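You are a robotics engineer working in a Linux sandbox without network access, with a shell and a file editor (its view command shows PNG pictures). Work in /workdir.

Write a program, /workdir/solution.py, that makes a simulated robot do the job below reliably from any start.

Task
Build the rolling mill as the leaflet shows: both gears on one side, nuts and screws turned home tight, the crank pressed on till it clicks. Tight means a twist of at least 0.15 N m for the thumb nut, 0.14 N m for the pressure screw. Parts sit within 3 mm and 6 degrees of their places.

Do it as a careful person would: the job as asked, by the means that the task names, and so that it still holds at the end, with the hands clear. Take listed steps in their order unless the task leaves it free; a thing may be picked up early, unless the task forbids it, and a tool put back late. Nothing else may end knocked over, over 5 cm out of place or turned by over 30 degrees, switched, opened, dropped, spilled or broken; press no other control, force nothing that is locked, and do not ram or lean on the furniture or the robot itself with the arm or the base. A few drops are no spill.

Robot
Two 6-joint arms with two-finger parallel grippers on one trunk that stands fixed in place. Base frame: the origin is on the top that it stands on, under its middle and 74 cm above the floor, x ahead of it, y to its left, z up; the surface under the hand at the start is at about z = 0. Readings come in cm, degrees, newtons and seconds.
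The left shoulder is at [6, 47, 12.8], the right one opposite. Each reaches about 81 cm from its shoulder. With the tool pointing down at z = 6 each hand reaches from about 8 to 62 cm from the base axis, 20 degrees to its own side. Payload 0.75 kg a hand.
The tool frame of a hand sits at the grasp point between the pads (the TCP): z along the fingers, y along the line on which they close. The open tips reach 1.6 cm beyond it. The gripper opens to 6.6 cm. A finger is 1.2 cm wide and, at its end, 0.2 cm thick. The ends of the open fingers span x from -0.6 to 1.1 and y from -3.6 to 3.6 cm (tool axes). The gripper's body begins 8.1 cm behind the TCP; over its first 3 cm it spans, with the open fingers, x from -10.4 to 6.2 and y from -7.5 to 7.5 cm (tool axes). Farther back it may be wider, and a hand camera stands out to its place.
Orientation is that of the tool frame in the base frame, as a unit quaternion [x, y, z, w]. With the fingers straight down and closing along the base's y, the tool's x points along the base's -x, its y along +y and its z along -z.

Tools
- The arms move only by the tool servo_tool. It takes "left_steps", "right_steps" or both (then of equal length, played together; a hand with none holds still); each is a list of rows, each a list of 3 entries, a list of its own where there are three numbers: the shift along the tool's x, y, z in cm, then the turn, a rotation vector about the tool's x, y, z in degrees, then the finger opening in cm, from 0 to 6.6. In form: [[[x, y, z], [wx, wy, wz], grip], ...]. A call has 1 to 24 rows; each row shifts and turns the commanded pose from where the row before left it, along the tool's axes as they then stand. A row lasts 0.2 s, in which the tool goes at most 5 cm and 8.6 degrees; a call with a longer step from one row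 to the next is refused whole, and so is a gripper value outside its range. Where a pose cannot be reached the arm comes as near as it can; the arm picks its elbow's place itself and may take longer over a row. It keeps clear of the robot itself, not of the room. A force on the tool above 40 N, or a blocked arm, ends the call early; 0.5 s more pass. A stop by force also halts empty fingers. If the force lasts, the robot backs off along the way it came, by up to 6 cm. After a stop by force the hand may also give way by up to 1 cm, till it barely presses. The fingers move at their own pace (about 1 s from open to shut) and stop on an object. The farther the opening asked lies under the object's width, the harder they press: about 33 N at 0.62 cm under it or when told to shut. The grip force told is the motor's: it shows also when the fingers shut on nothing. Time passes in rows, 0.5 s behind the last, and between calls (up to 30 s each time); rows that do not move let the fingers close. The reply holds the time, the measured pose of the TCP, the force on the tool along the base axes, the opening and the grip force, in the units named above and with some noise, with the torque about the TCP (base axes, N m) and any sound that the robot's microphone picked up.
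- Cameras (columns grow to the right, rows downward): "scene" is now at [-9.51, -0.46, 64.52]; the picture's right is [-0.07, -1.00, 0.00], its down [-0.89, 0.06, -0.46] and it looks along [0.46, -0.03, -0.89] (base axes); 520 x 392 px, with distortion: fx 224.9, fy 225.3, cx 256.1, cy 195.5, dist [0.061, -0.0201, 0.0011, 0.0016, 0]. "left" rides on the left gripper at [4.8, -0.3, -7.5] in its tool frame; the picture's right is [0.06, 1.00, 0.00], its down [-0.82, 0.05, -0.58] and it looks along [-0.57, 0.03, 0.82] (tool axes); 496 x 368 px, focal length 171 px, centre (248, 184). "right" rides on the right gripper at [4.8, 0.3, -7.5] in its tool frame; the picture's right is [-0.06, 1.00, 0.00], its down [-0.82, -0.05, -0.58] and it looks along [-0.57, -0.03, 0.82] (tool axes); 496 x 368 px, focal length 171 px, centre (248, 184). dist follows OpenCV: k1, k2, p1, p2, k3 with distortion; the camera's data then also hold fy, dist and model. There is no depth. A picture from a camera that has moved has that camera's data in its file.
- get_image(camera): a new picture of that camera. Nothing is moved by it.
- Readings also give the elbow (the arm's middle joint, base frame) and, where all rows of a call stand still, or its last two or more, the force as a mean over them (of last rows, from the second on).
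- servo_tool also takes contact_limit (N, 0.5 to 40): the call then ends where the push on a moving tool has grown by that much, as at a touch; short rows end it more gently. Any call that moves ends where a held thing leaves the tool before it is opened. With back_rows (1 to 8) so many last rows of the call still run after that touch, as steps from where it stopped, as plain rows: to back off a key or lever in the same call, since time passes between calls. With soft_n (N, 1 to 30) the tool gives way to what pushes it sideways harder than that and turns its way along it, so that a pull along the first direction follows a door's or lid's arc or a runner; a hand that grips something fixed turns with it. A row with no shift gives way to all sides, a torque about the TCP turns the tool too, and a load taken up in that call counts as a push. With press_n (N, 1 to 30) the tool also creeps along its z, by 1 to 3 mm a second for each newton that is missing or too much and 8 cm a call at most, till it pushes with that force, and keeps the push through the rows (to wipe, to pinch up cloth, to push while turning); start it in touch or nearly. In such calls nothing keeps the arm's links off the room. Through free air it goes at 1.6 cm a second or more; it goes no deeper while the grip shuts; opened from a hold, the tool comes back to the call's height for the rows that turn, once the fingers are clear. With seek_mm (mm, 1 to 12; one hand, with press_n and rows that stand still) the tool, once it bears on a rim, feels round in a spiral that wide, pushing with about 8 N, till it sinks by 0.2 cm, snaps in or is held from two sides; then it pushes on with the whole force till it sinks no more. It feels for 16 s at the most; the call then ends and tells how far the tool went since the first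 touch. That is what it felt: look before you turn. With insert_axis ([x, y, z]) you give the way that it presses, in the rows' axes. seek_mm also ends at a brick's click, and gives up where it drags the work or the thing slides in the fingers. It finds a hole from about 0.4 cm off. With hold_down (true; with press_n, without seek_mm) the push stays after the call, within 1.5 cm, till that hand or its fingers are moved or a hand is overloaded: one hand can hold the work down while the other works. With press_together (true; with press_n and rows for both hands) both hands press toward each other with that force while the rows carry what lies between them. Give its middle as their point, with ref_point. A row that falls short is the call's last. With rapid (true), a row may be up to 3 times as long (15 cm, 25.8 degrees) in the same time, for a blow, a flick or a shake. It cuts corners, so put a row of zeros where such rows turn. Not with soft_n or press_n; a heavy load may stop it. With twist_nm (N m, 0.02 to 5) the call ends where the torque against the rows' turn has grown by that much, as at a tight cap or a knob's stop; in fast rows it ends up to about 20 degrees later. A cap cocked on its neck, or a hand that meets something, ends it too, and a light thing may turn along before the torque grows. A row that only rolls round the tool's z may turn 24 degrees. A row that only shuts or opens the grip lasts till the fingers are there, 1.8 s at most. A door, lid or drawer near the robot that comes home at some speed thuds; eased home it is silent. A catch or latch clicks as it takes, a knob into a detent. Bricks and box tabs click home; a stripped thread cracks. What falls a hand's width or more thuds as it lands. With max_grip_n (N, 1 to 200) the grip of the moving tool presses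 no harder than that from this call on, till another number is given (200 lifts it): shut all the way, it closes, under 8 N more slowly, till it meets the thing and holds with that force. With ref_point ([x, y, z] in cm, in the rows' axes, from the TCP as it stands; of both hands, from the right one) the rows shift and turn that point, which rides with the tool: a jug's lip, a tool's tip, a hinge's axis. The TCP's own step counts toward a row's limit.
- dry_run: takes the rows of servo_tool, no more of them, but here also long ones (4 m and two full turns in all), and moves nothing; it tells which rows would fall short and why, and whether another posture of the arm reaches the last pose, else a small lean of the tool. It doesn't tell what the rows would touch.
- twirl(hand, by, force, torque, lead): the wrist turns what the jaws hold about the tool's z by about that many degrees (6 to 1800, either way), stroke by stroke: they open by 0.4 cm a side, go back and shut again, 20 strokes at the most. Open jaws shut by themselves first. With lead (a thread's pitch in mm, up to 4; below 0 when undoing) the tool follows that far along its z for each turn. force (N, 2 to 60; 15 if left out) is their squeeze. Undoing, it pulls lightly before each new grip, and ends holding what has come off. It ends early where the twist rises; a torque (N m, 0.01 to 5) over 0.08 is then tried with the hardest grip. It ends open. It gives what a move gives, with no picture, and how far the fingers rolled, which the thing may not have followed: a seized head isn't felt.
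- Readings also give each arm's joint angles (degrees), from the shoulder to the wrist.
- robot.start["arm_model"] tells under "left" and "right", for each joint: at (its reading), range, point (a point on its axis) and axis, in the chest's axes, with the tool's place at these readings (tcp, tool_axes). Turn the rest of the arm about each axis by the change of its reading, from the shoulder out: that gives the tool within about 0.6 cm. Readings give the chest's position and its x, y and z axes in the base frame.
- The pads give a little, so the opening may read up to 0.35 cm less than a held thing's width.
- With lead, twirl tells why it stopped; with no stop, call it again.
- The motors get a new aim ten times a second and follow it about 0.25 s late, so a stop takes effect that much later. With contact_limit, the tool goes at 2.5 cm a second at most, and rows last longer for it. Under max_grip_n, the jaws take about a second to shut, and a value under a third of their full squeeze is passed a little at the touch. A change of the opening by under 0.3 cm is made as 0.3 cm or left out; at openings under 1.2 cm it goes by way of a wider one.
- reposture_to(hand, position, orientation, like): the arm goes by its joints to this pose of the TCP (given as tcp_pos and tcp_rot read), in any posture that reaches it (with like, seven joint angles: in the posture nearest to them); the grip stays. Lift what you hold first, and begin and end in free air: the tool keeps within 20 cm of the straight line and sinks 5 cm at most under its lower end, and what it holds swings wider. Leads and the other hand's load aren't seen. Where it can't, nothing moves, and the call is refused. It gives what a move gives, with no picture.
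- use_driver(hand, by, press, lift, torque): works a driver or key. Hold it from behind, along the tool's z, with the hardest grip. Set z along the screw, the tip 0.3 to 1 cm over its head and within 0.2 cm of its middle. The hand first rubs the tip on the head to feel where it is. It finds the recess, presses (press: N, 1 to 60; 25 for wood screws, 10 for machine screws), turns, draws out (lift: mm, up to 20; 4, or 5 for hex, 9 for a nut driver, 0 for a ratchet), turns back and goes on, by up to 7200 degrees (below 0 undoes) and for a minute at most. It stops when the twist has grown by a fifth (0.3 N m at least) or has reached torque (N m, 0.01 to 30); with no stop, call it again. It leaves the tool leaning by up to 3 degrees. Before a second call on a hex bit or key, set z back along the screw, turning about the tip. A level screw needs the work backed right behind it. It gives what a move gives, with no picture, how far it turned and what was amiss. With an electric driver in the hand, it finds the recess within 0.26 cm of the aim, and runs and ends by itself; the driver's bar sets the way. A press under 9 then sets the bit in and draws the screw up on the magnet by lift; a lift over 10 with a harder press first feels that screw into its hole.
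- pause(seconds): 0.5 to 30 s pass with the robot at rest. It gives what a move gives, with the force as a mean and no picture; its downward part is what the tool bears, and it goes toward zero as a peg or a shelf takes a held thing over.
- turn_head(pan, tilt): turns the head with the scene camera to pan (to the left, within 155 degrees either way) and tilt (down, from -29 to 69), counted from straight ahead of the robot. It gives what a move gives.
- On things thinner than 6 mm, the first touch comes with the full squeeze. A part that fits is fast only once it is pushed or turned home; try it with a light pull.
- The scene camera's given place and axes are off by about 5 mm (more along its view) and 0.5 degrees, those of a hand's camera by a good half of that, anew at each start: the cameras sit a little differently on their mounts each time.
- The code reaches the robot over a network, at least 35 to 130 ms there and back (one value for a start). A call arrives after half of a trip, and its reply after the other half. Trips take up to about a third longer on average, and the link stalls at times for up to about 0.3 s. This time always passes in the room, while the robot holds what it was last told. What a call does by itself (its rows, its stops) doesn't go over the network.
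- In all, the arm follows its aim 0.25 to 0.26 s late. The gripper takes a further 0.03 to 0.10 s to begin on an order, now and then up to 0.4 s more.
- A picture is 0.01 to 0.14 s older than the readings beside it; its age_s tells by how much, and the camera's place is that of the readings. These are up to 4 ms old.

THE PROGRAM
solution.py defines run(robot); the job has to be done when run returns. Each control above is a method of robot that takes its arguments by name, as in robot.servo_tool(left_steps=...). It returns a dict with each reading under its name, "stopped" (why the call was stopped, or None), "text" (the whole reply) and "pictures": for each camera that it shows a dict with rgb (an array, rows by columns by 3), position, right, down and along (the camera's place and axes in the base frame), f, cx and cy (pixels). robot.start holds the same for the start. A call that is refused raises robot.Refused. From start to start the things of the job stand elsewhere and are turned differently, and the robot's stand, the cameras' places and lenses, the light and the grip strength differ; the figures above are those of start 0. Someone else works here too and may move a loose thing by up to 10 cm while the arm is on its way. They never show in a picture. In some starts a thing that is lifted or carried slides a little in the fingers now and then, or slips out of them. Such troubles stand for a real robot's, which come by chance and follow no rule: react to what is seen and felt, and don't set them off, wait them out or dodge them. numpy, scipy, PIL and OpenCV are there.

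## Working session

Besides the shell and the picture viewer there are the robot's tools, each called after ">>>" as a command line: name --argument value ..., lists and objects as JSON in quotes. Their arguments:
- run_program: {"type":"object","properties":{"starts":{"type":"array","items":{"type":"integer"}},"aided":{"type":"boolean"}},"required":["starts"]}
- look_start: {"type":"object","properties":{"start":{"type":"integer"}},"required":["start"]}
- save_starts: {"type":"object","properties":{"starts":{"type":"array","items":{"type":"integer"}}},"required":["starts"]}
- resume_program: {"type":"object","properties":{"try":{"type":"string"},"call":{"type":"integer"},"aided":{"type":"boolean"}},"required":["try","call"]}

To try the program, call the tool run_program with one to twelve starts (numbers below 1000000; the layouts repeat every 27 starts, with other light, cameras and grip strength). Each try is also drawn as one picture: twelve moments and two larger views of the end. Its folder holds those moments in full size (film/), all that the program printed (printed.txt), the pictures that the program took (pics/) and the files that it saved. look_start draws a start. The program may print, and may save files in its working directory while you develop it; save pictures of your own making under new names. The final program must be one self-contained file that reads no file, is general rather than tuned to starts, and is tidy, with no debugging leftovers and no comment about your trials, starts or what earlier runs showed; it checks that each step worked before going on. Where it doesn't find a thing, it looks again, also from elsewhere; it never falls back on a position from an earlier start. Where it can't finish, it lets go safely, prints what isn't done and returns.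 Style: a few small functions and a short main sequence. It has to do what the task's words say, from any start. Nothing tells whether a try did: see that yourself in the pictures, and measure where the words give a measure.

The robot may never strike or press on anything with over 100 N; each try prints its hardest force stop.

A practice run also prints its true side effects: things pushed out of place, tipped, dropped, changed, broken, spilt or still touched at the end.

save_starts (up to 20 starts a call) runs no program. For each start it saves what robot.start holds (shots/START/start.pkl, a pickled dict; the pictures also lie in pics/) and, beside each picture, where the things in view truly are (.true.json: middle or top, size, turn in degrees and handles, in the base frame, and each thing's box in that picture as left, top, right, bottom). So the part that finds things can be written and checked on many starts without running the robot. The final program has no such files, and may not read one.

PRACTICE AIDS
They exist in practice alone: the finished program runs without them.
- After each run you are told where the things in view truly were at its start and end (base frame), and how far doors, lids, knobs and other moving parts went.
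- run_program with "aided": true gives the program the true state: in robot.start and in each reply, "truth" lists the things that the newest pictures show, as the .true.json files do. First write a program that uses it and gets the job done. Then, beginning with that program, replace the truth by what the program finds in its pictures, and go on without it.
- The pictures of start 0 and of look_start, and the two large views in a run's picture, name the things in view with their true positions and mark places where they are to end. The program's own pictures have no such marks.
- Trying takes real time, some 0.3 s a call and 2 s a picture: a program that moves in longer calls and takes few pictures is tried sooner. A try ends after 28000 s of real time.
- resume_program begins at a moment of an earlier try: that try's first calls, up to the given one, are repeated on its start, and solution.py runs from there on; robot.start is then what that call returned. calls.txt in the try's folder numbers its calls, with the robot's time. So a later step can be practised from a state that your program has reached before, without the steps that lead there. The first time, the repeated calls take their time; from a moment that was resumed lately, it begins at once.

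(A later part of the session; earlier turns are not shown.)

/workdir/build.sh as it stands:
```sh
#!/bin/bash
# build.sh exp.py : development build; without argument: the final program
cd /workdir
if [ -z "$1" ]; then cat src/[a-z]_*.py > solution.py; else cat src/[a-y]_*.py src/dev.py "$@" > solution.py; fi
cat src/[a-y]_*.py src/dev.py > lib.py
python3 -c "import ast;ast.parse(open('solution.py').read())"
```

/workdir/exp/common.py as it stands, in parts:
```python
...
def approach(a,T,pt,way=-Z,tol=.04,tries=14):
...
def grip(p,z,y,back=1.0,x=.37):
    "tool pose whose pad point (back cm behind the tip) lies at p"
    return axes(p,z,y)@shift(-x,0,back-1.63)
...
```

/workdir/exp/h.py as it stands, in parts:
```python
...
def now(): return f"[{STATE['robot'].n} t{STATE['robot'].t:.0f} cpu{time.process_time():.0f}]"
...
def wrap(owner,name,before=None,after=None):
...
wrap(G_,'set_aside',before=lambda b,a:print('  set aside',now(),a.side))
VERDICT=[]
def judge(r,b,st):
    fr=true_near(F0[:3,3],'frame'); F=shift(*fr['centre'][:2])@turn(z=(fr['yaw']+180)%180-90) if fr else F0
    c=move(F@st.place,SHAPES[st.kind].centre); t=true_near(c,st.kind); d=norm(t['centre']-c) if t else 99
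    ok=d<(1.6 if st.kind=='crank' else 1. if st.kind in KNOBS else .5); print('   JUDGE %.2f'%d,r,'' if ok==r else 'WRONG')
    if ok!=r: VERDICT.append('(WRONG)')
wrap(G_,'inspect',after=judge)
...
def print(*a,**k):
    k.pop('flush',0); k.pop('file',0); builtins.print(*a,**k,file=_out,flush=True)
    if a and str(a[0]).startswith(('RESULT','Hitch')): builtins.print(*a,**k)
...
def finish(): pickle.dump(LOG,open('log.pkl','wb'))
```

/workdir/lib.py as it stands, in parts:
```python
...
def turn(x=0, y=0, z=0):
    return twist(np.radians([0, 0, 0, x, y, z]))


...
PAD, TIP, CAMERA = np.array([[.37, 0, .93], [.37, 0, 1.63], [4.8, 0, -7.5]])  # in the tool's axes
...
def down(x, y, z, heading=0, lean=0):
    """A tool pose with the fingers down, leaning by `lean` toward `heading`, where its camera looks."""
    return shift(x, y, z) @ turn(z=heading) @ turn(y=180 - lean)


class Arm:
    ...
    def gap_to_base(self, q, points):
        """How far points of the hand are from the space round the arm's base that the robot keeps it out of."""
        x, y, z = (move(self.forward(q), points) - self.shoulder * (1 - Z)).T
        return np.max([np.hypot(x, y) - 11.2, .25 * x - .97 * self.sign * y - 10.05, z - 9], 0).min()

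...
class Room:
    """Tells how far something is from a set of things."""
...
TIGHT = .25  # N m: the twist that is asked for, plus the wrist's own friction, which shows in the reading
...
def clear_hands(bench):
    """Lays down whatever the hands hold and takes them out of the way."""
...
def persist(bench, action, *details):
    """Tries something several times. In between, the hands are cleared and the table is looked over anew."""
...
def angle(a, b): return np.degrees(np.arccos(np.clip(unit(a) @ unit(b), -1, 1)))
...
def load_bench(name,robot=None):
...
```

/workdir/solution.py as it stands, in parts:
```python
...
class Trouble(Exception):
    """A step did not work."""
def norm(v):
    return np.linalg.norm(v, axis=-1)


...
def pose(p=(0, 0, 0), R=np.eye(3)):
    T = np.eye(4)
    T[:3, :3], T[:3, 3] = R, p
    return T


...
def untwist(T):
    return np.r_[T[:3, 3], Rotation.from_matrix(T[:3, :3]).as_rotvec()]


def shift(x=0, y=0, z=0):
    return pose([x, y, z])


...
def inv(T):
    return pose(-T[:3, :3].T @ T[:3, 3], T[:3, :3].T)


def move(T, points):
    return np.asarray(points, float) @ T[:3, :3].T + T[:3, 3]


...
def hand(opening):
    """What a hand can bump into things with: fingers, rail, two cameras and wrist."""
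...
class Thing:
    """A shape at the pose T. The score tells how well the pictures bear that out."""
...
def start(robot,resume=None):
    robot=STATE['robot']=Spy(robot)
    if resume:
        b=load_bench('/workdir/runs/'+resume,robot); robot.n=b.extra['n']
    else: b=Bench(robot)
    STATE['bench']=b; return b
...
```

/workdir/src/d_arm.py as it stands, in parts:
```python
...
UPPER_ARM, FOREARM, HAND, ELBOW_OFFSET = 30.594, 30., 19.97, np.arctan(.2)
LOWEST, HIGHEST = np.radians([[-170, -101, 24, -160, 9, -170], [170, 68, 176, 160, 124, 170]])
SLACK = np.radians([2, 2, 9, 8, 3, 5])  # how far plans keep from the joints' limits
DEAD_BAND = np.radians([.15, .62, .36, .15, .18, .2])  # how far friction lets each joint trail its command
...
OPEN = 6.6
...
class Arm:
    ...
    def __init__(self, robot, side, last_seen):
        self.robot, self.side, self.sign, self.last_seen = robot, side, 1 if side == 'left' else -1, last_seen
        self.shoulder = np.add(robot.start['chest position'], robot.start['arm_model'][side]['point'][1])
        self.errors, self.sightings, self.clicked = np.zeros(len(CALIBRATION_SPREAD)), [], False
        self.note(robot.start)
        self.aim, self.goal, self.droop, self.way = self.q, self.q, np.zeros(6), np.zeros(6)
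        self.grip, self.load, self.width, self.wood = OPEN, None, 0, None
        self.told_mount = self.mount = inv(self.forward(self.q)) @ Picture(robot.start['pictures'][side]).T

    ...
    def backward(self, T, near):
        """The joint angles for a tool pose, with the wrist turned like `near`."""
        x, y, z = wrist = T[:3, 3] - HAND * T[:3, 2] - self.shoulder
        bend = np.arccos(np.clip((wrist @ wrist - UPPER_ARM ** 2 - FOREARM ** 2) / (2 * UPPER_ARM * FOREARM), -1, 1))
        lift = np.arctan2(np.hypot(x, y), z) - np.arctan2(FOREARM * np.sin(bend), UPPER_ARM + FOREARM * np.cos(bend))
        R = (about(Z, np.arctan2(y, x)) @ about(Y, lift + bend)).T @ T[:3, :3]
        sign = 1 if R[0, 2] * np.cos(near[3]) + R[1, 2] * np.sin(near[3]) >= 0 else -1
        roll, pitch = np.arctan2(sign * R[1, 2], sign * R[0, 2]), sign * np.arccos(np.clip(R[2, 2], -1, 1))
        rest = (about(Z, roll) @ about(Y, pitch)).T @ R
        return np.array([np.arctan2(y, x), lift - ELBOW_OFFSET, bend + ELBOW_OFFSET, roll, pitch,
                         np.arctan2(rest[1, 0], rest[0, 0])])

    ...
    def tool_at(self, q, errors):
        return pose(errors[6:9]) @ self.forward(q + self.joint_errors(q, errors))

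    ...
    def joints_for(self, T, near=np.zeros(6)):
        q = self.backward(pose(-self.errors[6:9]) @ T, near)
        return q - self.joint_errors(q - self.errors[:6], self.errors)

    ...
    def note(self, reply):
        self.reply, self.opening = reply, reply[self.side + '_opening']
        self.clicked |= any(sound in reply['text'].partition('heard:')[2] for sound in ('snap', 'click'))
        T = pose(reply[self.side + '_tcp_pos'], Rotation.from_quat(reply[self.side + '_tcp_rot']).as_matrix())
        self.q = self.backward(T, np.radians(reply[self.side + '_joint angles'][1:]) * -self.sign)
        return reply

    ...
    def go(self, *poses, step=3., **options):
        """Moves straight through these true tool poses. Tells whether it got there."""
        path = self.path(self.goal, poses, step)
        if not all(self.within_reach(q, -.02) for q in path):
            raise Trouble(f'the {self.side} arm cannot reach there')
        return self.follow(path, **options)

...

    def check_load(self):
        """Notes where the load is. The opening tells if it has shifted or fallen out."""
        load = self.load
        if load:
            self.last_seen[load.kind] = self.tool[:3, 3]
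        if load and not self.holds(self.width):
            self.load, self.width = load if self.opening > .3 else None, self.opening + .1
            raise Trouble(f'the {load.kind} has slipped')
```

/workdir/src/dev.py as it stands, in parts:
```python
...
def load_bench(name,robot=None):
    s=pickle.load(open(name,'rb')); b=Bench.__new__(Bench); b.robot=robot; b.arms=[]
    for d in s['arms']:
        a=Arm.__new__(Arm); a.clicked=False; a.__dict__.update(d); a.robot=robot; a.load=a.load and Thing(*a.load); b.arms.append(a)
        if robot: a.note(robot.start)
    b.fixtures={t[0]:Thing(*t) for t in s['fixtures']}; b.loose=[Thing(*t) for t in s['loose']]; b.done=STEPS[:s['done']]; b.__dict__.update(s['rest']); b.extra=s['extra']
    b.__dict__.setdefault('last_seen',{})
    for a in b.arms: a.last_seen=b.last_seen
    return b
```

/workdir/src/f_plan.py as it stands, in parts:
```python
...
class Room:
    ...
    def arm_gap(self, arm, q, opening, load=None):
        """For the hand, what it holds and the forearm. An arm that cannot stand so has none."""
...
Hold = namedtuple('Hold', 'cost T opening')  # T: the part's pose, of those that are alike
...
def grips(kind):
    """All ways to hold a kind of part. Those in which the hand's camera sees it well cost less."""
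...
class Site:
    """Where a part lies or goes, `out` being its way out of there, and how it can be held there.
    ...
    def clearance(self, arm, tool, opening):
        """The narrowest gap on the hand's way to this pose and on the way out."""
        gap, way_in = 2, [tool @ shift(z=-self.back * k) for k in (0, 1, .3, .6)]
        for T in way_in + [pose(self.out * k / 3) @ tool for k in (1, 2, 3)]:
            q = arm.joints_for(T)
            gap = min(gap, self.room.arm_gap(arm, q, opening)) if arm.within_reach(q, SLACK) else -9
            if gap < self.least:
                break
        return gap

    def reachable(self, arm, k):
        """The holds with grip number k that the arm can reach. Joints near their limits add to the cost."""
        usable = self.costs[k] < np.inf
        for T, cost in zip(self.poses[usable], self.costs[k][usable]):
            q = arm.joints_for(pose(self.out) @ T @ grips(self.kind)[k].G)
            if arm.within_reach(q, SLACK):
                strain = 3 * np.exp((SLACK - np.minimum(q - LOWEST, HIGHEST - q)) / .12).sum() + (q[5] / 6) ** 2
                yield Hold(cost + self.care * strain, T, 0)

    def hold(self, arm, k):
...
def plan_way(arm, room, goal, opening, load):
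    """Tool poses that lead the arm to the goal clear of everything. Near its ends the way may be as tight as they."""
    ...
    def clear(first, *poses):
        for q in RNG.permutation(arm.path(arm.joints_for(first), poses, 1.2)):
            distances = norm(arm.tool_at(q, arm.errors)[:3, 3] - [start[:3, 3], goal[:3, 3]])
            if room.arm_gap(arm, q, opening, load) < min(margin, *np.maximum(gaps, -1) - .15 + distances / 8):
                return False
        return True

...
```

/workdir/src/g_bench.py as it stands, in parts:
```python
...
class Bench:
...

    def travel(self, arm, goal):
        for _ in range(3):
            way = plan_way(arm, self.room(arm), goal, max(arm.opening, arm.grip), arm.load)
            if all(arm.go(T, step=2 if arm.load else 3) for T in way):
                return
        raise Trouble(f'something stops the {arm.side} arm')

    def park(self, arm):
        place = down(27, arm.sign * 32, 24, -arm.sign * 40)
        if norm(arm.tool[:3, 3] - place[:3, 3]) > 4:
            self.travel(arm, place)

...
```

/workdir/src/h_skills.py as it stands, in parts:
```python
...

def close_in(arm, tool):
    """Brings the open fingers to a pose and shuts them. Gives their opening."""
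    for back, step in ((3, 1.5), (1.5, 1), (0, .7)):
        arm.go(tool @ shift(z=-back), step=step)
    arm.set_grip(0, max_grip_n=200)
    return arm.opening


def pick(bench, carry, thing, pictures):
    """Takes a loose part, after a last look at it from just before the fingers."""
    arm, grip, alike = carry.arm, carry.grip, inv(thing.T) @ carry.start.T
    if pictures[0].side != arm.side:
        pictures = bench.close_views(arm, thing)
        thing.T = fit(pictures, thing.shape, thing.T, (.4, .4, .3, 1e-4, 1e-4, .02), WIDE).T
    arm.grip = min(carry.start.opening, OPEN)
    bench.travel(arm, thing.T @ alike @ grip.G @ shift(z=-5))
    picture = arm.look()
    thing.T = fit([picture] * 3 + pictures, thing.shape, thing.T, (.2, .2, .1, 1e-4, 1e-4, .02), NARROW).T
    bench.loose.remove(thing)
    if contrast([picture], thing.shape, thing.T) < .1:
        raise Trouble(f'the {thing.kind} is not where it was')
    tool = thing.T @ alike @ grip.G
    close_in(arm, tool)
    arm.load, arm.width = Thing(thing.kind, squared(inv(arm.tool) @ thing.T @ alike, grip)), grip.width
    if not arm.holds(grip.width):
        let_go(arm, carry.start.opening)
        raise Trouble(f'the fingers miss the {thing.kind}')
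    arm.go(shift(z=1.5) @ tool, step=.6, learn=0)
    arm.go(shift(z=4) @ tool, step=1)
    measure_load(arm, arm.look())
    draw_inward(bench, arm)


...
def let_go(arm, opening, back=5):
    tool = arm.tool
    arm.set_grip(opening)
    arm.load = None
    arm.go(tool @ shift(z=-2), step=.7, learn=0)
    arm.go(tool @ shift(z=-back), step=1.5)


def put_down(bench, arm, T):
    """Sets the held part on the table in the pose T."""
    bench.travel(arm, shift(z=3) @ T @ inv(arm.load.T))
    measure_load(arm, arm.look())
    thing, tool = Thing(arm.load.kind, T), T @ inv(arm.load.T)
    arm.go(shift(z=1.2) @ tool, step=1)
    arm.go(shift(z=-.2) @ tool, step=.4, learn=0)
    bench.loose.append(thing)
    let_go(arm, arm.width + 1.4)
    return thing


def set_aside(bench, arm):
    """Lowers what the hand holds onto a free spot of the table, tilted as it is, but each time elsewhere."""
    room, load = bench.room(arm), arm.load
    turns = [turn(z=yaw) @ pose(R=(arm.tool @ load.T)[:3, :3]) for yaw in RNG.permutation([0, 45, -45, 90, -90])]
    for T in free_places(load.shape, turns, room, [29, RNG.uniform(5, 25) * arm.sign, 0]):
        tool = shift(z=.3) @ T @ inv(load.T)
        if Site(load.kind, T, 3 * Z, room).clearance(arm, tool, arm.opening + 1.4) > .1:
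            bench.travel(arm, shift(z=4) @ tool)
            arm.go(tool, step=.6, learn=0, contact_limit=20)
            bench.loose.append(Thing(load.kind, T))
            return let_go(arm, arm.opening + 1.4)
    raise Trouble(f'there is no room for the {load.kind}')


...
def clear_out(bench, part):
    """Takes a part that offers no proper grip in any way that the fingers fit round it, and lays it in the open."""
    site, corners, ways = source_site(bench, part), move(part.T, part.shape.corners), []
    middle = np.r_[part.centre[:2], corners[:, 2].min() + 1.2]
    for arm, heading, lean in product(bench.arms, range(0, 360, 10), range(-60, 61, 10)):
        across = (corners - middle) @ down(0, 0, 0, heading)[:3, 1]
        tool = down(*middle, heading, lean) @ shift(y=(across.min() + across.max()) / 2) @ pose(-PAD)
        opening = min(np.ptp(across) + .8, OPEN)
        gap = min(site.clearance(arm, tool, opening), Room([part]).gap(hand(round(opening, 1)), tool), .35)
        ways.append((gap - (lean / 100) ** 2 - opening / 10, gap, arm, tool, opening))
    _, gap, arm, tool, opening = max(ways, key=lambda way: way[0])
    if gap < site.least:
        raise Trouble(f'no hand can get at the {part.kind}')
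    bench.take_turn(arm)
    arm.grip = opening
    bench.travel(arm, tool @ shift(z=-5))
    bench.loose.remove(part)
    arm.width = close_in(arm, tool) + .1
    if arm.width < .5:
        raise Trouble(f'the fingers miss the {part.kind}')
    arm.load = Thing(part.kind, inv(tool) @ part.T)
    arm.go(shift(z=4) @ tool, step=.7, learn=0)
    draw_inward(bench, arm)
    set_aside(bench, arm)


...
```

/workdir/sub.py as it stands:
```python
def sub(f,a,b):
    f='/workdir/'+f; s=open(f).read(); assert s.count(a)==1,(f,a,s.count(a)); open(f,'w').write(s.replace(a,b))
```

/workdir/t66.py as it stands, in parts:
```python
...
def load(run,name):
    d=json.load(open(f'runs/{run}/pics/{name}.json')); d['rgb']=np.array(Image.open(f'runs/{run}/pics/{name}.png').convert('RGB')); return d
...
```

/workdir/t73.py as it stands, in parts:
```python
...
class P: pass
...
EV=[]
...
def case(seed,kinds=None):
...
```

View /workdir/v/a.png

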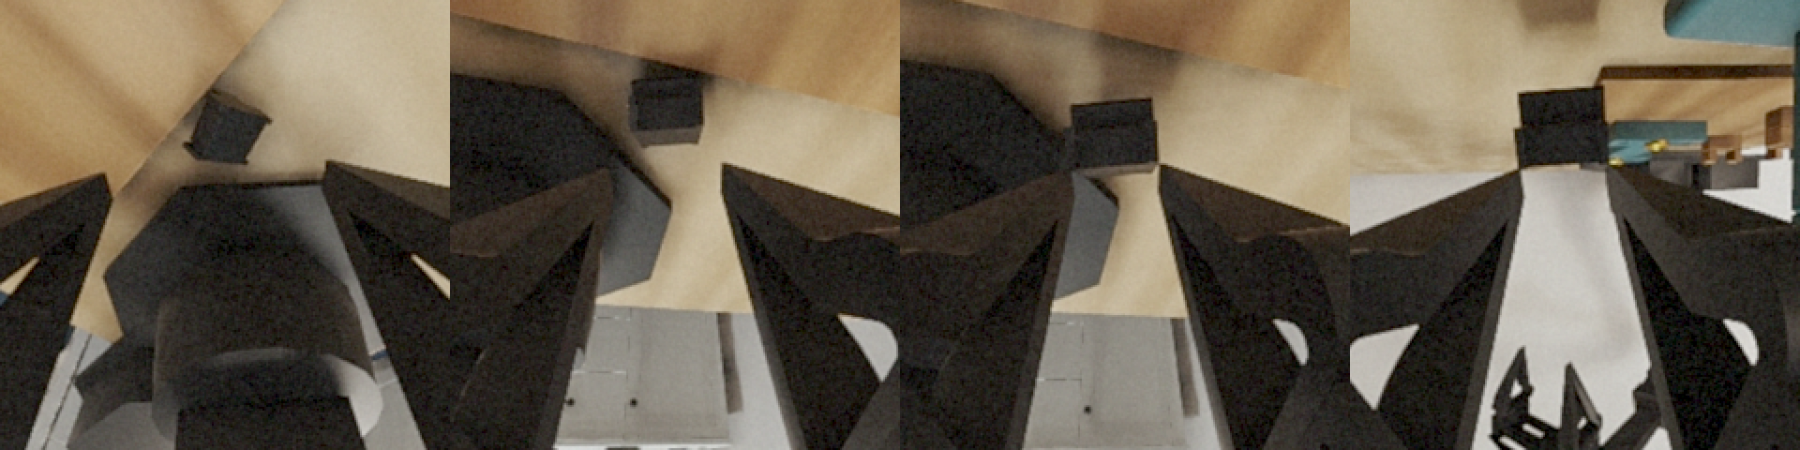

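```bash
cd /workdir; cat > ed.py <<'E'
from sub import sub
sub('src/d_arm.py','''        self.grip, self.load, self.width, self.wood = OPEN, None, 0, None
''','''        self.grip, self.load, self.width, self.wood, self.misses = OPEN, None, 0, None, []
''')
sub('src/d_arm.py','''    def check_load(self):
''','''    def missed(self, T):
        """How often the fingers have just failed to get a part from about this tool pose."""
        return sum(norm(untwist(inv(miss) @ T) / np.repeat([3, .5], 3)) < 1 for miss in self.misses)

    def check_load(self):
''')
sub('src/f_plan.py','''        """The holds with grip number k that the arm can reach. Joints near their limits add to the cost."""
        usable = self.costs[k] < np.inf
        for T, cost in zip(self.poses[usable], self.costs[k][usable]):
            q = arm.joints_for(pose(self.out) @ T @ grips(self.kind)[k].G)
''','''        """The holds with grip number k that the arm can reach. Misses and joints near their limits add to the cost."""
        usable, G = self.costs[k] < np.inf, grips(self.kind)[k].G
        for T, cost in zip(self.poses[usable], self.costs[k][usable]):
            q = arm.joints_for(pose(self.out) @ T @ G)
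''')
sub('src/f_plan.py','''                yield Hold(cost + self.care * strain, T, 0)
''','''                yield Hold(cost + self.care * strain + 3 * arm.missed(T @ G), T, 0)
''')
sub('src/g_bench.py','''    def travel(self, arm, goal):
        for _ in range(3):
            way = plan_way(arm, self.room(arm), goal, max(arm.opening, arm.grip), arm.load)
''','''    def travel(self, arm, goal):
        """Takes the hand to a pose. One that is caught against something first goes straight up."""
        room, opening = self.room(arm), max(arm.opening, arm.grip)
        for _ in range(3):
            lifts = (up for up in range(0, 12, 2)
                     if room.arm_gap(arm, arm.joints_for(shift(z=up) @ arm.tool, arm.q), opening, arm.load) > -.9)
            if up := next(lifts, 0):
                arm.go(shift(z=up + 1) @ arm.tool, step=.7, learn=0)
            way = plan_way(arm, room, goal, opening, arm.load)
''')
sub('src/h_skills.py','''def close_in(arm, tool):
''','''def approach(bench, arm, tool, opening):
    """Brings the opened hand to just before a pose, which counts as a miss till the fingers have got something."""
    arm.misses.append(tool)
    arm.grip = min(opening, OPEN)
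    bench.travel(arm, tool @ shift(z=-5))


def close_in(arm, tool):
''')
sub('src/h_skills.py','''    arm.grip = min(carry.start.opening, OPEN)
    bench.travel(arm, thing.T @ alike @ grip.G @ shift(z=-5))
''','''    approach(bench, arm, thing.T @ alike @ grip.G, carry.start.opening)
''')
sub('src/h_skills.py','''        raise Trouble(f'the fingers miss the {thing.kind}')
    arm.go(shift(z=1.5)''','''        raise Trouble(f'the fingers miss the {thing.kind}')
    arm.misses.clear()
    arm.go(shift(z=1.5)''')
sub('src/h_skills.py','''    thing, tool = Thing(arm.load.kind, T), T @ inv(arm.load.T)
    arm.go(shift(z=1.2)''','''    thing, tool, room = Thing(arm.load.kind, T), T @ inv(arm.load.T), bench.room(arm)
    if min(room.arm_gap(arm, arm.joints_for(tool @ shift(z=-back)), arm.width + 1.4) for back in (0, 5)) < -.5:
        raise Trouble(f'the {thing.kind} has turned in the fingers')
    arm.go(shift(z=1.2)''')
sub('src/h_skills.py','''        tool = shift(z=.3) @ T @ inv(load.T)
        if Site(load.kind, T, 3 * Z, room).clearance(arm, tool, arm.opening + 1.4) > .1:
''','''        lowest = move(T @ inv(load.T), hand(round(opening, 1)).corners)[:, 2].min()
        tool = shift(z=.3 - np.clip(lowest, -2, 0)) @ T @ inv(load.T)
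        if Site(load.kind, T, 3 * Z, room).clearance(arm, tool, opening) > .1:
''')
sub('src/h_skills.py','''    room, load = bench.room(arm), arm.load
    turns =''','''    room, load, opening = bench.room(arm), arm.load, arm.opening + 1.4
    turns =''')
sub('src/h_skills.py','''            return let_go(arm, arm.opening + 1.4)
''','''            return let_go(arm, opening)
''')
sub('src/h_skills.py','''        ways.append((gap - (lean / 100) ** 2 - opening / 10, gap, arm, tool, opening))
''','''        ways.append((gap - (lean / 100) ** 2 - opening / 10 - .2 * arm.missed(tool), gap, arm, tool, opening))
''')
sub('src/h_skills.py','''    arm.grip = opening
    bench.travel(arm, tool @ shift(z=-5))
    bench.loose.remove(part)
''','''    approach(bench, arm, tool, opening)
    bench.loose.remove(part)
''')
sub('src/h_skills.py','''        raise Trouble(f'the fingers miss the {part.kind}')
    arm.load =''','''        raise Trouble(f'the fingers miss the {part.kind}')
    arm.misses.clear()
    arm.load =''')
sub('src/dev.py','a.clicked=False; a.__dict__','a.clicked=False; a.misses=[]; a.__dict__')
E
python3 ed.py; python3 --version; ./build.sh; awk 'length>120' solution.py; diff old/solution_83663b.py solution.py
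```

```text
Python 3.13.15
501c501
<         self.grip, self.load, self.width, self.wood = OPEN, None, 0, None
---
>         self.grip, self.load, self.width, self.wood, self.misses = OPEN, None, 0, None, []
687a688,691
>     def missed(self, T):
>         """How often the fingers have just failed to get a part from about this tool pose."""
>         return sum(norm(untwist(inv(miss) @ T) / np.repeat([3, .5], 3)) < 1 for miss in self.misses)
> 
932,933c936,937
<         """The holds with grip number k that the arm can reach. Joints near their limits add to the cost."""
<         usable = self.costs[k] < np.inf
---
>         """The holds with grip number k that the arm can reach. Misses and joints near their limits add to the cost."""
>         usable, G = self.costs[k] < np.inf, grips(self.kind)[k].G
935c939
<             q = arm.joints_for(pose(self.out) @ T @ grips(self.kind)[k].G)
---
>             q = arm.joints_for(pose(self.out) @ T @ G)
938c942
<                 yield Hold(cost + self.care * strain, T, 0)
---
>                 yield Hold(cost + self.care * strain + 3 * arm.missed(T @ G), T, 0)
1099a1104,1105
>         """Takes the hand to a pose. One that is caught against something first goes straight up."""
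>         room, opening = self.room(arm), max(arm.opening, arm.grip)
1101c1107,1111
<             way = plan_way(arm, self.room(arm), goal, max(arm.opening, arm.grip), arm.load)
---
>             lifts = (up for up in range(0, 12, 2)
>                      if room.arm_gap(arm, arm.joints_for(shift(z=up) @ arm.tool, arm.q), opening, arm.load) > -.9)
>             if up := next(lifts, 0):
>                 arm.go(shift(z=up + 1) @ arm.tool, step=.7, learn=0)
>             way = plan_way(arm, room, goal, opening, arm.load)
1225a1236,1242
> def approach(bench, arm, tool, opening):
>     """Brings the opened hand to just before a pose, which counts as a miss till the fingers have got something."""
>     arm.misses.append(tool)
>     arm.grip = min(opening, OPEN)
>     bench.travel(arm, tool @ shift(z=-5))
> 
> 
1240,1241c1257
<     arm.grip = min(carry.start.opening, OPEN)
<     bench.travel(arm, thing.T @ alike @ grip.G @ shift(z=-5))
---
>     approach(bench, arm, thing.T @ alike @ grip.G, carry.start.opening)
1252a1269
>     arm.misses.clear()
1301c1318,1320
<     thing, tool = Thing(arm.load.kind, T), T @ inv(arm.load.T)
---
>     thing, tool, room = Thing(arm.load.kind, T), T @ inv(arm.load.T), bench.room(arm)
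>     if min(room.arm_gap(arm, arm.joints_for(tool @ shift(z=-back)), arm.width + 1.4) for back in (0, 5)) < -.5:
>         raise Trouble(f'the {thing.kind} has turned in the fingers')
1311c1330
<     room, load = bench.room(arm), arm.load
---
>     room, load, opening = bench.room(arm), arm.load, arm.opening + 1.4
1314,1315c1333,1335
<         tool = shift(z=.3) @ T @ inv(load.T)
<         if Site(load.kind, T, 3 * Z, room).clearance(arm, tool, arm.opening + 1.4) > .1:
---
>         lowest = move(T @ inv(load.T), hand(round(opening, 1)).corners)[:, 2].min()
>         tool = shift(z=.3 - np.clip(lowest, -2, 0)) @ T @ inv(load.T)
>         if Site(load.kind, T, 3 * Z, room).clearance(arm, tool, opening) > .1:
1319c1339
<             return let_go(arm, arm.opening + 1.4)
---
>             return let_go(arm, opening)
1336c1356
<         ways.append((gap - (lean / 100) ** 2 - opening / 10, gap, arm, tool, opening))
---
>         ways.append((gap - (lean / 100) ** 2 - opening / 10 - .2 * arm.missed(tool), gap, arm, tool, opening))
1341,1342c1361
<     arm.grip = opening
<     bench.travel(arm, tool @ shift(z=-5))
---
>     approach(bench, arm, tool, opening)
1346a1366
>     arm.misses.clear()
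```

```bash
cd /workdir; cat > ed.py <<'E'
from sub import sub
sub('src/g_bench.py','''        for _ in range(3):
            lifts = (up for up in range(0, 12, 2)
                     if room.arm_gap(arm, arm.joints_for(shift(z=up) @ arm.tool, arm.q), opening, arm.load) > -.9)
            if up := next(lifts, 0):
                arm.go(shift(z=up + 1) @ arm.tool, step=.7, learn=0)
''','''
        def overlap(T):
            return max(-room.arm_gap(arm, arm.joints_for(T, arm.q), opening, arm.load), 0)

        for _ in range(3):
            if overlap(arm.tool) > .9:
                arm.go(min((shift(z=up) @ arm.tool for up in range(10)), key=overlap), step=.7, learn=0)
''')
sub('exp/h.py','''VERDICT=[]
''','''VERDICT=[]
def _tr(b,a,g):
    x=b.room(a).arm_gap(a,a.q,max(a.opening,a.grip),a.load)
    if x<-.3: print('   TIGHT START',now(),a.side,'%.2f'%x,a.tool[:3,3])
wrap(Bench,'travel',before=_tr)
''')
E
python3 ed.py; cat > exp/esc.py <<'E'
def run(robot):
    import traceback
    b=start(robot,'060_start148/c461.pkl')
    b.loose=[t for t in b.loose if t.kind!='block']+[Thing('block',shift(28,10,0)@turn(z=17))]
    try:
        clear_hands(b)
        persist(b,assemble,7)
        for a in b.arms: b.park(a)
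    except Exception: traceback.print_exc(file=_out)
    finish(); print('RESULT',now(),*VERDICT)
E
./build.sh exp/h.py exp/esc.py
```

```text
(no output)
```

>>> resume_program --try "058_start148" --call 534 --aided true

```text
start 148: the program ran to its end; ended at 923 s after 1 calls; force stops 0; side effects: none; picture: runs/061_start148/film.png
truly, at the start (base frame, cm): bronze bearing middle [3.4, -14.8, 2.5], turned 139.0 degrees; bronze bearing middle [6.5, -23.8, 2.5], turned -92.0 degrees; bronze bearing middle [6.2, -30.6, 2.5], turned -92.0 degrees; bronze bearing middle [18.3, -16.4, 2.5], turned -152.0 degrees; pressure block middle [12.0, -25.7, 1.9], turned 87.0 degrees; pressure block middle [14.6, -36.2, 1.3], turned -165.0 degrees; drive roller middle [3.5, 19.8, 2.9], turned -58.0 degrees; top roller middle [9.8, 21.7, 2.9], turned -60.0 degrees; mill bridge middle [18.3, 25.5, 1.7], turned 90.0 degrees; thumb nut middle [8.6, -11.6, 0.7], turned -6.0 degrees; pressure screw middle [25.7, -17.2, 3.8], turned 88.0 degrees; thumb nut middle [19.4, -22.2, 1.5], turned 88.0 degrees; pressure screw middle [25.5, -23.6, 3.8], turned 88.0 degrees; mill crank middle [22.7, -30.6, 2.0], turned -2.0 degrees; fittings board middle [16.0, -24.1, 1.5], turned -92.0 degrees
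truly, at the end (base frame, cm): bronze bearing middle [17.5, 6.4, 12.2], turned 90.0 degrees; bronze bearing middle [17.5, 6.4, 8.7], turned 90.0 degrees; pressure block middle [17.5, -2.4, 14.0], turned 90.0 degrees; pressure block middle [27.6, 10.0, 1.1], turned 17.0 degrees; drive roller middle [17.5, 1.8, 8.6], turned -109.0 degrees; top roller middle [17.5, 2.8, 12.0], turned -118.0 degrees; mill bridge middle [18.3, 25.5, 1.7], turned 90.0 degrees; thumb nut middle [8.6, -11.6, 0.7], turned -6.0 degrees; pressure screw middle [25.7, -17.2, 3.8], turned 88.0 degrees; thumb nut middle [19.4, -22.2, 1.5], turned 88.0 degrees; pressure screw middle [25.5, -23.6, 3.8], turned 88.0 degrees; mill crank middle [22.7, -30.6, 2.0], turned -2.0 degrees; mill frame middle [17.5, 2.0, 8.9], turned -90.0 degrees; rolling mill leaflet middle [47.4, 4.6, 13.3], turned -100.0 degrees; roller board middle [11.9, 21.3, 1.6], turned -82.0 degrees; fittings board middle [16.0, -24.1, 1.5], turned -92.0 degrees
RESULT [462 t923 cpu7] (h)
```

```bash
cd /workdir; cat runs/061_start148/log.txt | cut -c1-200;  cat > t79.py <<'E'
from lib import *
b=load_bench('runs/060_start148/c461.pkl'); a=b.arms[1]
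b.loose=[t for t in b.loose if t.kind!='block']+[Thing('block',shift(27.6,10,0)@turn(z=17))]
room=b.room(a); P=down(27,-32,24,40); print(np.degrees(a.joints_for(P)))
for up in (5,8,12,16,20,25,30):
    S=shift(z=up)@a.tool; E=shift(z=max(S[2,3]-24,0))@P
    path=a.path(a.joints_for(S),[E],3)
    print(up,[round(float(room.arm_gap(a,q,4.1)),1) for q in path][::2]); print('    ',np.degrees(path[len(path)//2]).round(0))
E
python3 t79.py
```

```text
== checkpoint trouble [461 t0 cpu1]
   TIGHT START [461 t0 cpu1] right -2.22 [29.35  2.83  4.96]
   TROUBLE in plan_way [462 t923 cpu7] the right arm has no clear way
   TROUBLE in travel [462 t923 cpu7] the right arm has no clear way
   TROUBLE in clear_hands [462 t923 cpu7] the right arm has no clear way
Traceback (most recent call last):
  File "solution.py", line 1861, in run
    clear_hands(b)
    ~~~~~~~~~~~^^^
  File "solution.py", line 1746, in g
    try: r=f(*a,**k)
           ~^^^^^^^^
  File "solution.py", line 1610, in clear_hands
    bench.park(arm)
    ~~~~~~~~~~^^^^^
  File "solution.py", line 1121, in park
    self.travel(arm, place)
    ~~~~~~~~~~~^^^^^^^^^^^^
  File "solution.py", line 1746, in g
    try: r=f(*a,**k)
           ~^^^^^^^^
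  File "solution.py", line 1113, in travel
    way = plan_way(arm, room, goal, opening, arm.load)
  File "solution.py", line 1746, in g
    try: r=f(*a,**k)
           ~^^^^^^^^
  File "solution.py", line 1051, in plan_way
    raise Trouble(f'the {arm.side} arm has no clear way')
<run_path>.Trouble: the right arm has no clear way
RESULT [462 t923 cpu7] (h)
[ 36.94 -20.12 108.51  -1.23  89.75  -1.46]
5 [-9.0, -9.0, -9.0, -9.0, 2.0, 2.0, 2.0, 2.0, 2.0, 2.0, 2.0, 2.0, 2.0]
     [ 74. -13. 132. -69.  38.  71.]
8 [-9.0, -9.0, -9.0, -9.0, 2.0, 2.0, 2.0, 2.0, 2.0, 2.0, 2.0, 2.0, 2.0]
     [ 75. -14. 131. -70.  40.  73.]
12 [-9.0, -9.0, -9.0, -9.0, 2.0, 2.0, 2.0, 2.0, 2.0, 2.0, 2.0, 2.0, 2.0]
     [ 76. -16. 130. -72.  42.  77.]
16 [-9.0, -9.0, -9.0, -9.0, -9.0, -9.0, -9.0, -9.0, -9.0, -9.0]
     [  36.   -1.  102. -139.  -81.  122.]
20 [2.0, 2.0, 2.0, 2.0, 2.0, 2.0, 2.0, 2.0, 2.0]
     [ 37.  -3.  99.  39.  79. -53.]
25 [2.0, 2.0, 2.0, 2.0, 2.0, 2.0, 2.0, 2.0]
     [ 37.  -6.  91.  34.  86. -44.]
30 [2.0, 2.0, 2.0, 2.0, 2.0, 2.0, 2.0]
     [ 38.  -5.  79.  31.  93. -37.]
```

```bash
cd /workdir; grep -n "backward(\|joints_for([^()]*\(([^()]*)\)\?[^()]*,\|joints_for(pose(begin" src/*.py exp/h.py t73.py; python3 - <<'E'
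import pickle,glob,numpy as np
Q=np.array([[pickle.load(open(f,'rb'))[s+'_joint angles'] for s in('left','right')] for f in glob.glob('shots/*/start.pkl')]).reshape(-1,7)
print(len(Q),Q.min(0),Q.max(0))
s=pickle.load(open('shots/0/start.pkl','rb')); print([r for r in s['arm_model']['left']['range']])
Q=np.degrees([p['q'] for f in glob.glob('runs/05[14]_*/log.pkl')+glob.glob('runs/048_*/log.pkl') for p in pickle.load(open(f,'rb'))])
print(len(Q),Q.min(0).round(),Q.max(0).round(),np.percentile(np.abs(Q[:,3]),[90,99,99.9]).round(),(np.abs(Q[:,3])>76).sum())
E
```

```text
src/d_arm.py:49:    def backward(self, T, near):
src/d_arm.py:73:    def joints_for(self, T, near=np.zeros(6)):
src/d_arm.py:74:        q = self.backward(pose(-self.errors[6:9]) @ T, near)
src/d_arm.py:108:        self.q = self.backward(T, np.radians(reply[self.side + '_joint angles'][1:]) * -self.sign)
src/d_arm.py:113:        picture.side, picture.q = self.side, self.backward(picture.T @ inv(self.told_mount), self.q)
src/d_arm.py:134:        end, begin = self.joints_for(T, start), self.tool_at(start, self.errors)[:3, 3]
src/d_arm.py:139:            path.append(self.joints_for(pose(begin + t * (T[:3, 3] - begin), self.tool_at(q, self.errors)[:3, :3]), q))
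src/f_plan.py:197:    gaps = [room.arm_gap(arm, q, opening, load) for q in (arm.joints_for(start, arm.goal), arm.joints_for(goal))]
src/g_bench.py:57:            return max(-room.arm_gap(arm, arm.joints_for(T, arm.q), opening, arm.load), 0)
80 [ -4.  -24.4   0.   13.   -0.2  85.4  -4. ] [ 63.6  47.    0.  104.8   0.2 121.7  63.3]
[[-175.0, 175.0], [-104.0, 70.0], [0.0, 0.0], [2.0, 178.0], [-175.0, 175.0], [-105.0, 126.0], [-175.0, 175.0]]
5321 [-111.  -66.   21.  -62.   25. -170.] [134.  58. 155.  81. 118. 170.] [ 6. 41. 70.] 4
```

```bash
cd /workdir; cat > ed.py <<'E'
from sub import sub
sub('src/d_arm.py','''np.radians([[-170, -101, 24, -160, 9, -170], [170, 68, 176, 160, 124, 170]])
SLACK = np.radians([2, 2, 9, 8, 3, 5])''','''np.radians([[-170, -101, 24, -120, 9, -170], [170, 68, 176, 120, 124, 170]])
SLACK = np.radians([2, 2, 9, 20, 3, 5])''')
sub('src/d_arm.py','''    def backward(self, T, near):
        """The joint angles for a tool pose, with the wrist turned like `near`."""
''','''    def backward(self, T):
        """The joint angles for a tool pose, with the elbow up and the wrist bent down."""
''')
sub('src/d_arm.py','''        sign = 1 if R[0, 2] * np.cos(near[3]) + R[1, 2] * np.sin(near[3]) >= 0 else -1
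        roll, pitch = np.arctan2(sign * R[1, 2], sign * R[0, 2]), sign * np.arccos(np.clip(R[2, 2], -1, 1))
''','''        roll, pitch = np.arctan2(R[1, 2], R[0, 2]), np.arccos(np.clip(R[2, 2], -1, 1))
''')
sub('src/d_arm.py','''    def joints_for(self, T, near=np.zeros(6)):
        q = self.backward(pose(-self.errors[6:9]) @ T, near)
''','''    def joints_for(self, T):
        q = self.backward(pose(-self.errors[6:9]) @ T)
''')
sub('src/d_arm.py','''        T = pose(reply[self.side + '_tcp_pos'], Rotation.from_quat(reply[self.side + '_tcp_rot']).as_matrix())
        self.q = self.backward(T, np.radians(reply[self.side + '_joint angles'][1:]) * -self.sign)
''','''        R = Rotation.from_quat(reply[self.side + '_tcp_rot']).as_matrix()
        self.q = self.backward(pose(reply[self.side + '_tcp_pos'], R))
''')
sub('src/d_arm.py','self.backward(picture.T @ inv(self.told_mount), self.q)','self.backward(picture.T @ inv(self.told_mount))')
sub('src/d_arm.py','end, begin = self.joints_for(T, start),','end, begin = self.joints_for(T),')
sub('src/d_arm.py','self.tool_at(q, self.errors)[:3, :3]), q))','self.tool_at(q, self.errors)[:3, :3])))')
sub('src/f_plan.py','''[room.arm_gap(arm, q, opening, load) for q in (arm.joints_for(start, arm.goal), arm.joints_for(goal))]''','''[room.arm_gap(arm, arm.joints_for(T), opening, load) for T in (start, goal)]''')
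sub('src/g_bench.py','arm.joints_for(T, arm.q)','arm.joints_for(T)')
E
python3 ed.py; ./build.sh exp/h.py exp/esc.py; python3 t79.py
```

```text
[ 36.94 -20.12 108.51  -1.23  89.75  -1.46]
5 [-0.1, -0.3, -0.3, 0.4, 1.8, 2.0, 2.0, 2.0, 2.0, 2.0, 2.0]
     [ 34.   5. 106.  44.  79. -68.]
8 [1.3, 1.1, 1.1, 1.4, 2.0, 2.0, 2.0, 2.0, 2.0, 2.0, 2.0]
     [ 35.   4. 105.  45.  78. -67.]
12 [2.0, 2.0, 2.0, 2.0, 2.0, 2.0, 2.0, 2.0, 2.0, 2.0]
     [ 35.  -0. 104.  41.  78. -60.]
16 [2.0, 2.0, 2.0, 2.0, 2.0, 2.0, 2.0, 2.0, 2.0, 2.0]
     [ 36.  -1. 102.  41.  77. -58.]
20 [2.0, 2.0, 2.0, 2.0, 2.0, 2.0, 2.0, 2.0, 2.0]
     [ 37.  -3.  99.  39.  79. -53.]
25 [2.0, 2.0, 2.0, 2.0, 2.0, 2.0, 2.0, 2.0]
     [ 37.  -6.  91.  34.  86. -44.]
30 [2.0, 2.0, 2.0, 2.0, 2.0, 2.0, 2.0]
     [ 38.  -5.  79.  31.  93. -37.]
```

>>> resume_program --try "058_start148" --call 534 --aided true

```text
start 148: the program ran to its end; ended at 994 s after 44 calls; force stops 0; side effects: none; picture: runs/062_start148/film.png
truly, at the start (base frame, cm): bronze bearing middle [3.4, -14.8, 2.5], turned 139.0 degrees; bronze bearing middle [6.5, -23.8, 2.5], turned -92.0 degrees; bronze bearing middle [6.2, -30.6, 2.5], turned -92.0 degrees; bronze bearing middle [18.3, -16.4, 2.5], turned -152.0 degrees; pressure block middle [12.0, -25.7, 1.9], turned 87.0 degrees; pressure block middle [14.6, -36.2, 1.3], turned -165.0 degrees; drive roller middle [3.5, 19.8, 2.9], turned -58.0 degrees; top roller middle [9.8, 21.7, 2.9], turned -60.0 degrees; mill bridge middle [18.3, 25.5, 1.7], turned 90.0 degrees; thumb nut middle [8.6, -11.6, 0.7], turned -6.0 degrees; pressure screw middle [25.7, -17.2, 3.8], turned 88.0 degrees; thumb nut middle [19.4, -22.2, 1.5], turned 88.0 degrees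; pressure screw middle [25.5, -23.6, 3.8], turned 88.0 degrees; mill crank middle [22.7, -30.6, 2.0], turned -2.0 degrees; fittings board middle [16.0, -24.1, 1.5], turned -92.0 degrees
truly, at the end (base frame, cm): bronze bearing middle [17.5, -2.4, 8.7], turned 90.0 degrees; bronze bearing middle [17.5, -2.4, 12.2], turned 91.0 degrees; pressure block middle [17.5, -2.4, 14.0], turned 90.0 degrees; pressure block middle [17.5, 6.4, 14.0], turned 90.0 degrees; drive roller middle [17.5, 1.8, 8.6], turned -106.0 degrees; top roller middle [17.5, 2.8, 12.0], turned -127.0 degrees; mill bridge middle [18.3, 25.5, 1.7], turned 90.0 degrees; thumb nut middle [8.6, -11.6, 0.7], turned -6.0 degrees; pressure screw middle [25.7, -17.2, 3.8], turned 88.0 degrees; thumb nut middle [19.4, -22.2, 1.5], turned 88.0 degrees; pressure screw middle [25.5, -23.6, 3.8], turned 88.0 degrees; mill crank middle [22.7, -30.6, 2.0], turned -2.0 degrees; fittings board middle [16.0, -24.1, 1.5], turned -92.0 degrees; roller board middle [11.9, 21.3, 1.6], turned -82.0 degrees; rolling mill leaflet middle [47.4, 4.6, 13.3], turned -100.0 degrees; mill frame middle [17.5, 2.0, 8.9], turned -90.0 degrees
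RESULT [505 t994 cpu9] (h) bl
```

```bash
cd /workdir; cat > t80.py <<'E'
# parking from awkward poses
import t73, lib, sys, glob, time
from lib import *
from t73 import P
runs=t73.runs; fails=0; n=0
for seed in eval(sys.argv[1]):
    rng=np.random.default_rng(seed); run=runs[rng.integers(len(runs))]
    cs=sorted(glob.glob(run+'/c*.pkl')); b=load_bench(cs[rng.integers(len(cs))]); b.robot=P(); b.robot.Refused=Trouble
    for a in b.arms: a.load=None; a.grip=a.opening=4; a.q=a.goal=a.aim=a.joints_for(down(27,a.sign*32,24,-a.sign*40))
    a=b.arms[rng.integers(2)]; room=b.room(a)
    for _ in range(5000):
        T=down(rng.uniform(2,40),a.sign*rng.uniform(-14,38),rng.uniform(1.5,9),rng.uniform(0,360),rng.uniform(-75,75)); q=a.joints_for(T)
        g=room.arm_gap(a,q,4)
        if -1.5<g<.6 and Room([b.fixtures['table']]).arm_gap(a,q,4)>-.2 and Room([b.frame]).arm_gap(a,q,4)>-.3 and a.gap_to_base(q,hand(4).skin)>-.1: break
    a.q=a.goal=a.aim=q; t0=time.process_time(); tries=0
    for k in range(4):
        try: clear_hands(b); break
        except Trouble as e: tries+=1; why=e
    n+=1
    if tries: print(seed,run[5:],a.side,T[:3,3].round(0),'lean %.0f gap %.1f'%(angle(T[:3,2],-Z),g),np.degrees(q).round(0),'tries',tries,why,'%.0fs'%(time.process_time()-t0),flush=True)
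print('done',n)
E
(timeout 560 python3 t80.py "range(0,200)" & timeout 560 python3 t80.py "range(200,400)"; wait)
```

```text
253 051_start69 left [ 20. -12.   3.] lean 46 gap -0.5 [-90.  60.  42.  45.  80. -97.] tries 1 the left arm has no clear way 25s
done 200
333 048_start34 left [ 7. -3.  2.] lean 29 gap -0.2 [-86.  65.  26.  -6. 120.  -5.] tries 4 the left arm has no clear way 48s
done 200
```

```bash
cd /workdir; cat > t81.py <<'E'
# fetch with random slides in the fingers and random misses
import t73, lib, sys
from lib import *
R=np.random.default_rng(int(sys.argv[2]))
def ml(a,p):
    if R.random()<.3:
        a.load.T=pose(PAD)@shift(R.normal(0,.25),0,R.normal(0,.25))@turn(y=R.normal(0,14))@pose(-PAD)@a.load.T; t73.EV.append('~')
    return True
lib.measure_load=ml
for s in eval(sys.argv[1]): t73.case(s)
E
(timeout 570 python3 t81.py "range(300,360)" 1 > v/mc_a.txt & timeout 570 python3 t81.py "range(400,460)" 2 > v/mc_b.txt; wait); cat v/mc_a.txt v/mc_b.txt
```

```text
300 048_start14 9 nut up 2 [ 21. -19.] ok 1.3 S~S 107s
301 048_start26 5 top roller up 0 [20. 29.] ok 0.4  1s
302 054_start117 9 nut up 2 [ 21. -25.] ok 1.2 ~SS~ 98s
303 051_start55 3 bearing up 3 [ 12. -17.] ok 5.0 S~(the bearing has turned in )a 5s
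304 054_start116 7 block up 4 [  7. -34.] ok 0.6 S~(the block has turned in th)aS 12s
305 048_start34 10 nut up 2 [34. -9.] ok 0.9 S~S 78s
306 054_start117 0 bearing up 0 [31. 14.] ok 1.5 ~ 2s
307 054_start121 8 bridge up 1 [ 33. -19.] ok 0.8 CaS~~S 21s
308 051_start71 9 nut up 2 [ 19. -22.] ok 1.2 S~ 46s
309 051_start69 3 bearing up 0 [ 20. -19.] ok 1.8  2s
310 048_start22 7 block up 0 [ 22. -19.] ok 1.2 ~S(the block has turned in th)a~ 8s
311 051_start54 2 drive roller up 0 [ 35. -15.] ok 0.5  2s
312 048_start10 7 block up 4 [ 3. -7.] ok 0.6 Ca~S 16s
313 048_start34 8 bridge up 0 [23. 15.] ok 1.1 ~(the left arm has no clear )a~ 4s
314 051_start58 12 screw up 2 [ 11. -20.] ok 5.9 S~ 59s
315 051_start71 10 nut up 0 [27. 15.] ok 0.8  2s
316 048_start10 13 crank up 1 [ 20. -29.] ok 2.8 ~ 3s
317 048_start25 13 crank up 2 [ 30. -27.] ok 3.2 S 13s
318 048_start18 13 crank up 2 [  6. -12.] ok 2.5 CaS 18s
319 054_start119 2 drive roller up 0 [ 28. -13.] ok 1.1  3s
320 048_start34 11 screw up 0 [ 28. -15.] ok 1.0 ~ 1s
321 051_start55 9 nut up 0 [27. -7.] ok 1.4 ~ 7s
322 048_start18 4 bearing up 1 [  9. -10.] ok 0.2 ~SS 8s
323 054_start117 3 bearing up 2 [ 27. -28.] ok 0.3 S 4s
324 051_start58 3 bearing up 1 [22. -7.] ok 0.6 ~SS 7s
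325 048_start10 6 block up 2 [ 19. -15.] ok 0.7 S 6s
326 048_start26 0 bearing up 3 [28.  8.] ok 0.9 SS~ 10s
400 054_start116 2 drive roller up 0 [ 35. -10.] ok 1.5 ~(the right arm has no clear)a 3s
401 051_start56 9 nut up 0 [31. 11.] ok 1.7  4s
402 054_start115 3 bearing up 0 [7. 2.] FAIL C(no hand can get at the bea)C(no hand can get at the bea)C(no hand can get at the bea)C(no hand can get at the bea)C(no hand can get at the bea)C(no hand can get at the bea)C(no hand can get at the bea)C(no hand can get at the bea) 87s
403 051_start71 2 drive roller up 0 [21. 12.] ok 0.5 ~S~ 13s
404 054_start120 4 bearing up 2 [ 21. -14.] ok 0.2 S 5s
405 051_start54 12 screw up 0 [32. -4.] ok 1.0  2s
406 054_start117 0 bearing up 3 [16. -8.] ok 0.6 ~S 4s
407 048_start25 2 drive roller up 0 [34. 26.] ok 1.4  2s
408 051_start54 8 bridge up 0 [  4. -12.] ok 1.0  2s
409 048_start22 4 bearing up 2 [ 32. -25.] ok 0.2 S~S 12s
410 051_start54 6 block up 4 [ 17. -14.] ok 2.2  3s
411 048_start26 1 bearing up 0 [28. 10.] ok 0.6  1s
412 054_start118 2 drive roller up 0 [ 28. -17.] ok 0.5 S 12s
413 048_start30 0 bearing up 2 [  7. -24.] ok 0.5 S 6s
414 054_start121 6 block up 1 [ 19. -11.] ok 0.8 SS~ 14s
415 051_start54 10 nut up 1 [27. 10.] ok 0.9 SS 59s
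416 051_start71 0 bearing up 2 [14. -8.] ok 0.3 S 4s
417 048_start25 13 crank up 0 [ 17. -13.] ok 3.1 ~S~(the crank has turned in th)a 17s
418 051_start65 4 bearing up 1 [12. 11.] ok 0.3 SS 13s
419 054_start116 13 crank up 2 [  7. -10.] ok 2.3 S 5s
420 051_start69 10 nut up 0 [  3. -10.] ok 2.8 ~ 18s
421 048_start22 2 drive roller up 0 [30. -2.] ok 1.5 ~ 4s
422 048_start30 8 bridge up 0 [29. -5.] ok 0.9 ~ 2s
423 051_start65 8 bridge up 1 [26. 26.] ok 0.9 SS~~S(the bridge has turned in t)a 32s
424 048_start34 10 nut up 0 [29. -3.] ok 1.2 ~ 9s
425 048_start26 1 bearing up 0 [  4. -24.] ok 1.4 ~S~(the bearing has turned in )a 8s
426 048_start14 7 block up 4 [14. -9.] ok 0.5 S~~ 7s
427 054_start121 7 block up 1 [ 13. -29.] ok 0.6 SS 8s
428 048_start30 8 bridge up 0 [26. 19.] ok 0.7  1s
429 048_start18 7 block up 4 [ 34. -34.] ok 0.6 S~ 7s
430 048_start18 10 nut up 0 [ 29. -30.] ok 2.2 ~S(the right arm has no clear)a~ 14s
431 054_start116 0 bearing up 2 [32.  5.] FAIL ~S(the bearing has turned in )a(there is no room for the b)a(there is no room for the b)a(there is no room for the b)a(there is no room for the b)a(there is no room for the b)a(there is no room for the b)a(there is no room for the b) 17s
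432 054_start116 9 nut up 0 [ 28. -21.] ok 1.2  5s
433 048_start30 5 top roller up 0 [  3. -15.] ok 1.0 ~ 3s
434 054_start119 3 bearing up 2 [ 18. -34.] ok 0.6 ~SS~ 13s
435 051_start71 10 nut up 2 [ 19. -15.] ok 0.8 SS~ 61s
436 054_start117 3 bearing up 2 [14. -8.] ok 0.4 S~S 12s
437 051_start67 3 bearing up 0 [ 33. -28.] ok 0.3 ~ 1s
438 054_start120 12 screw up 1 [31. 14.] ok 5.6 S~~ 66s
```

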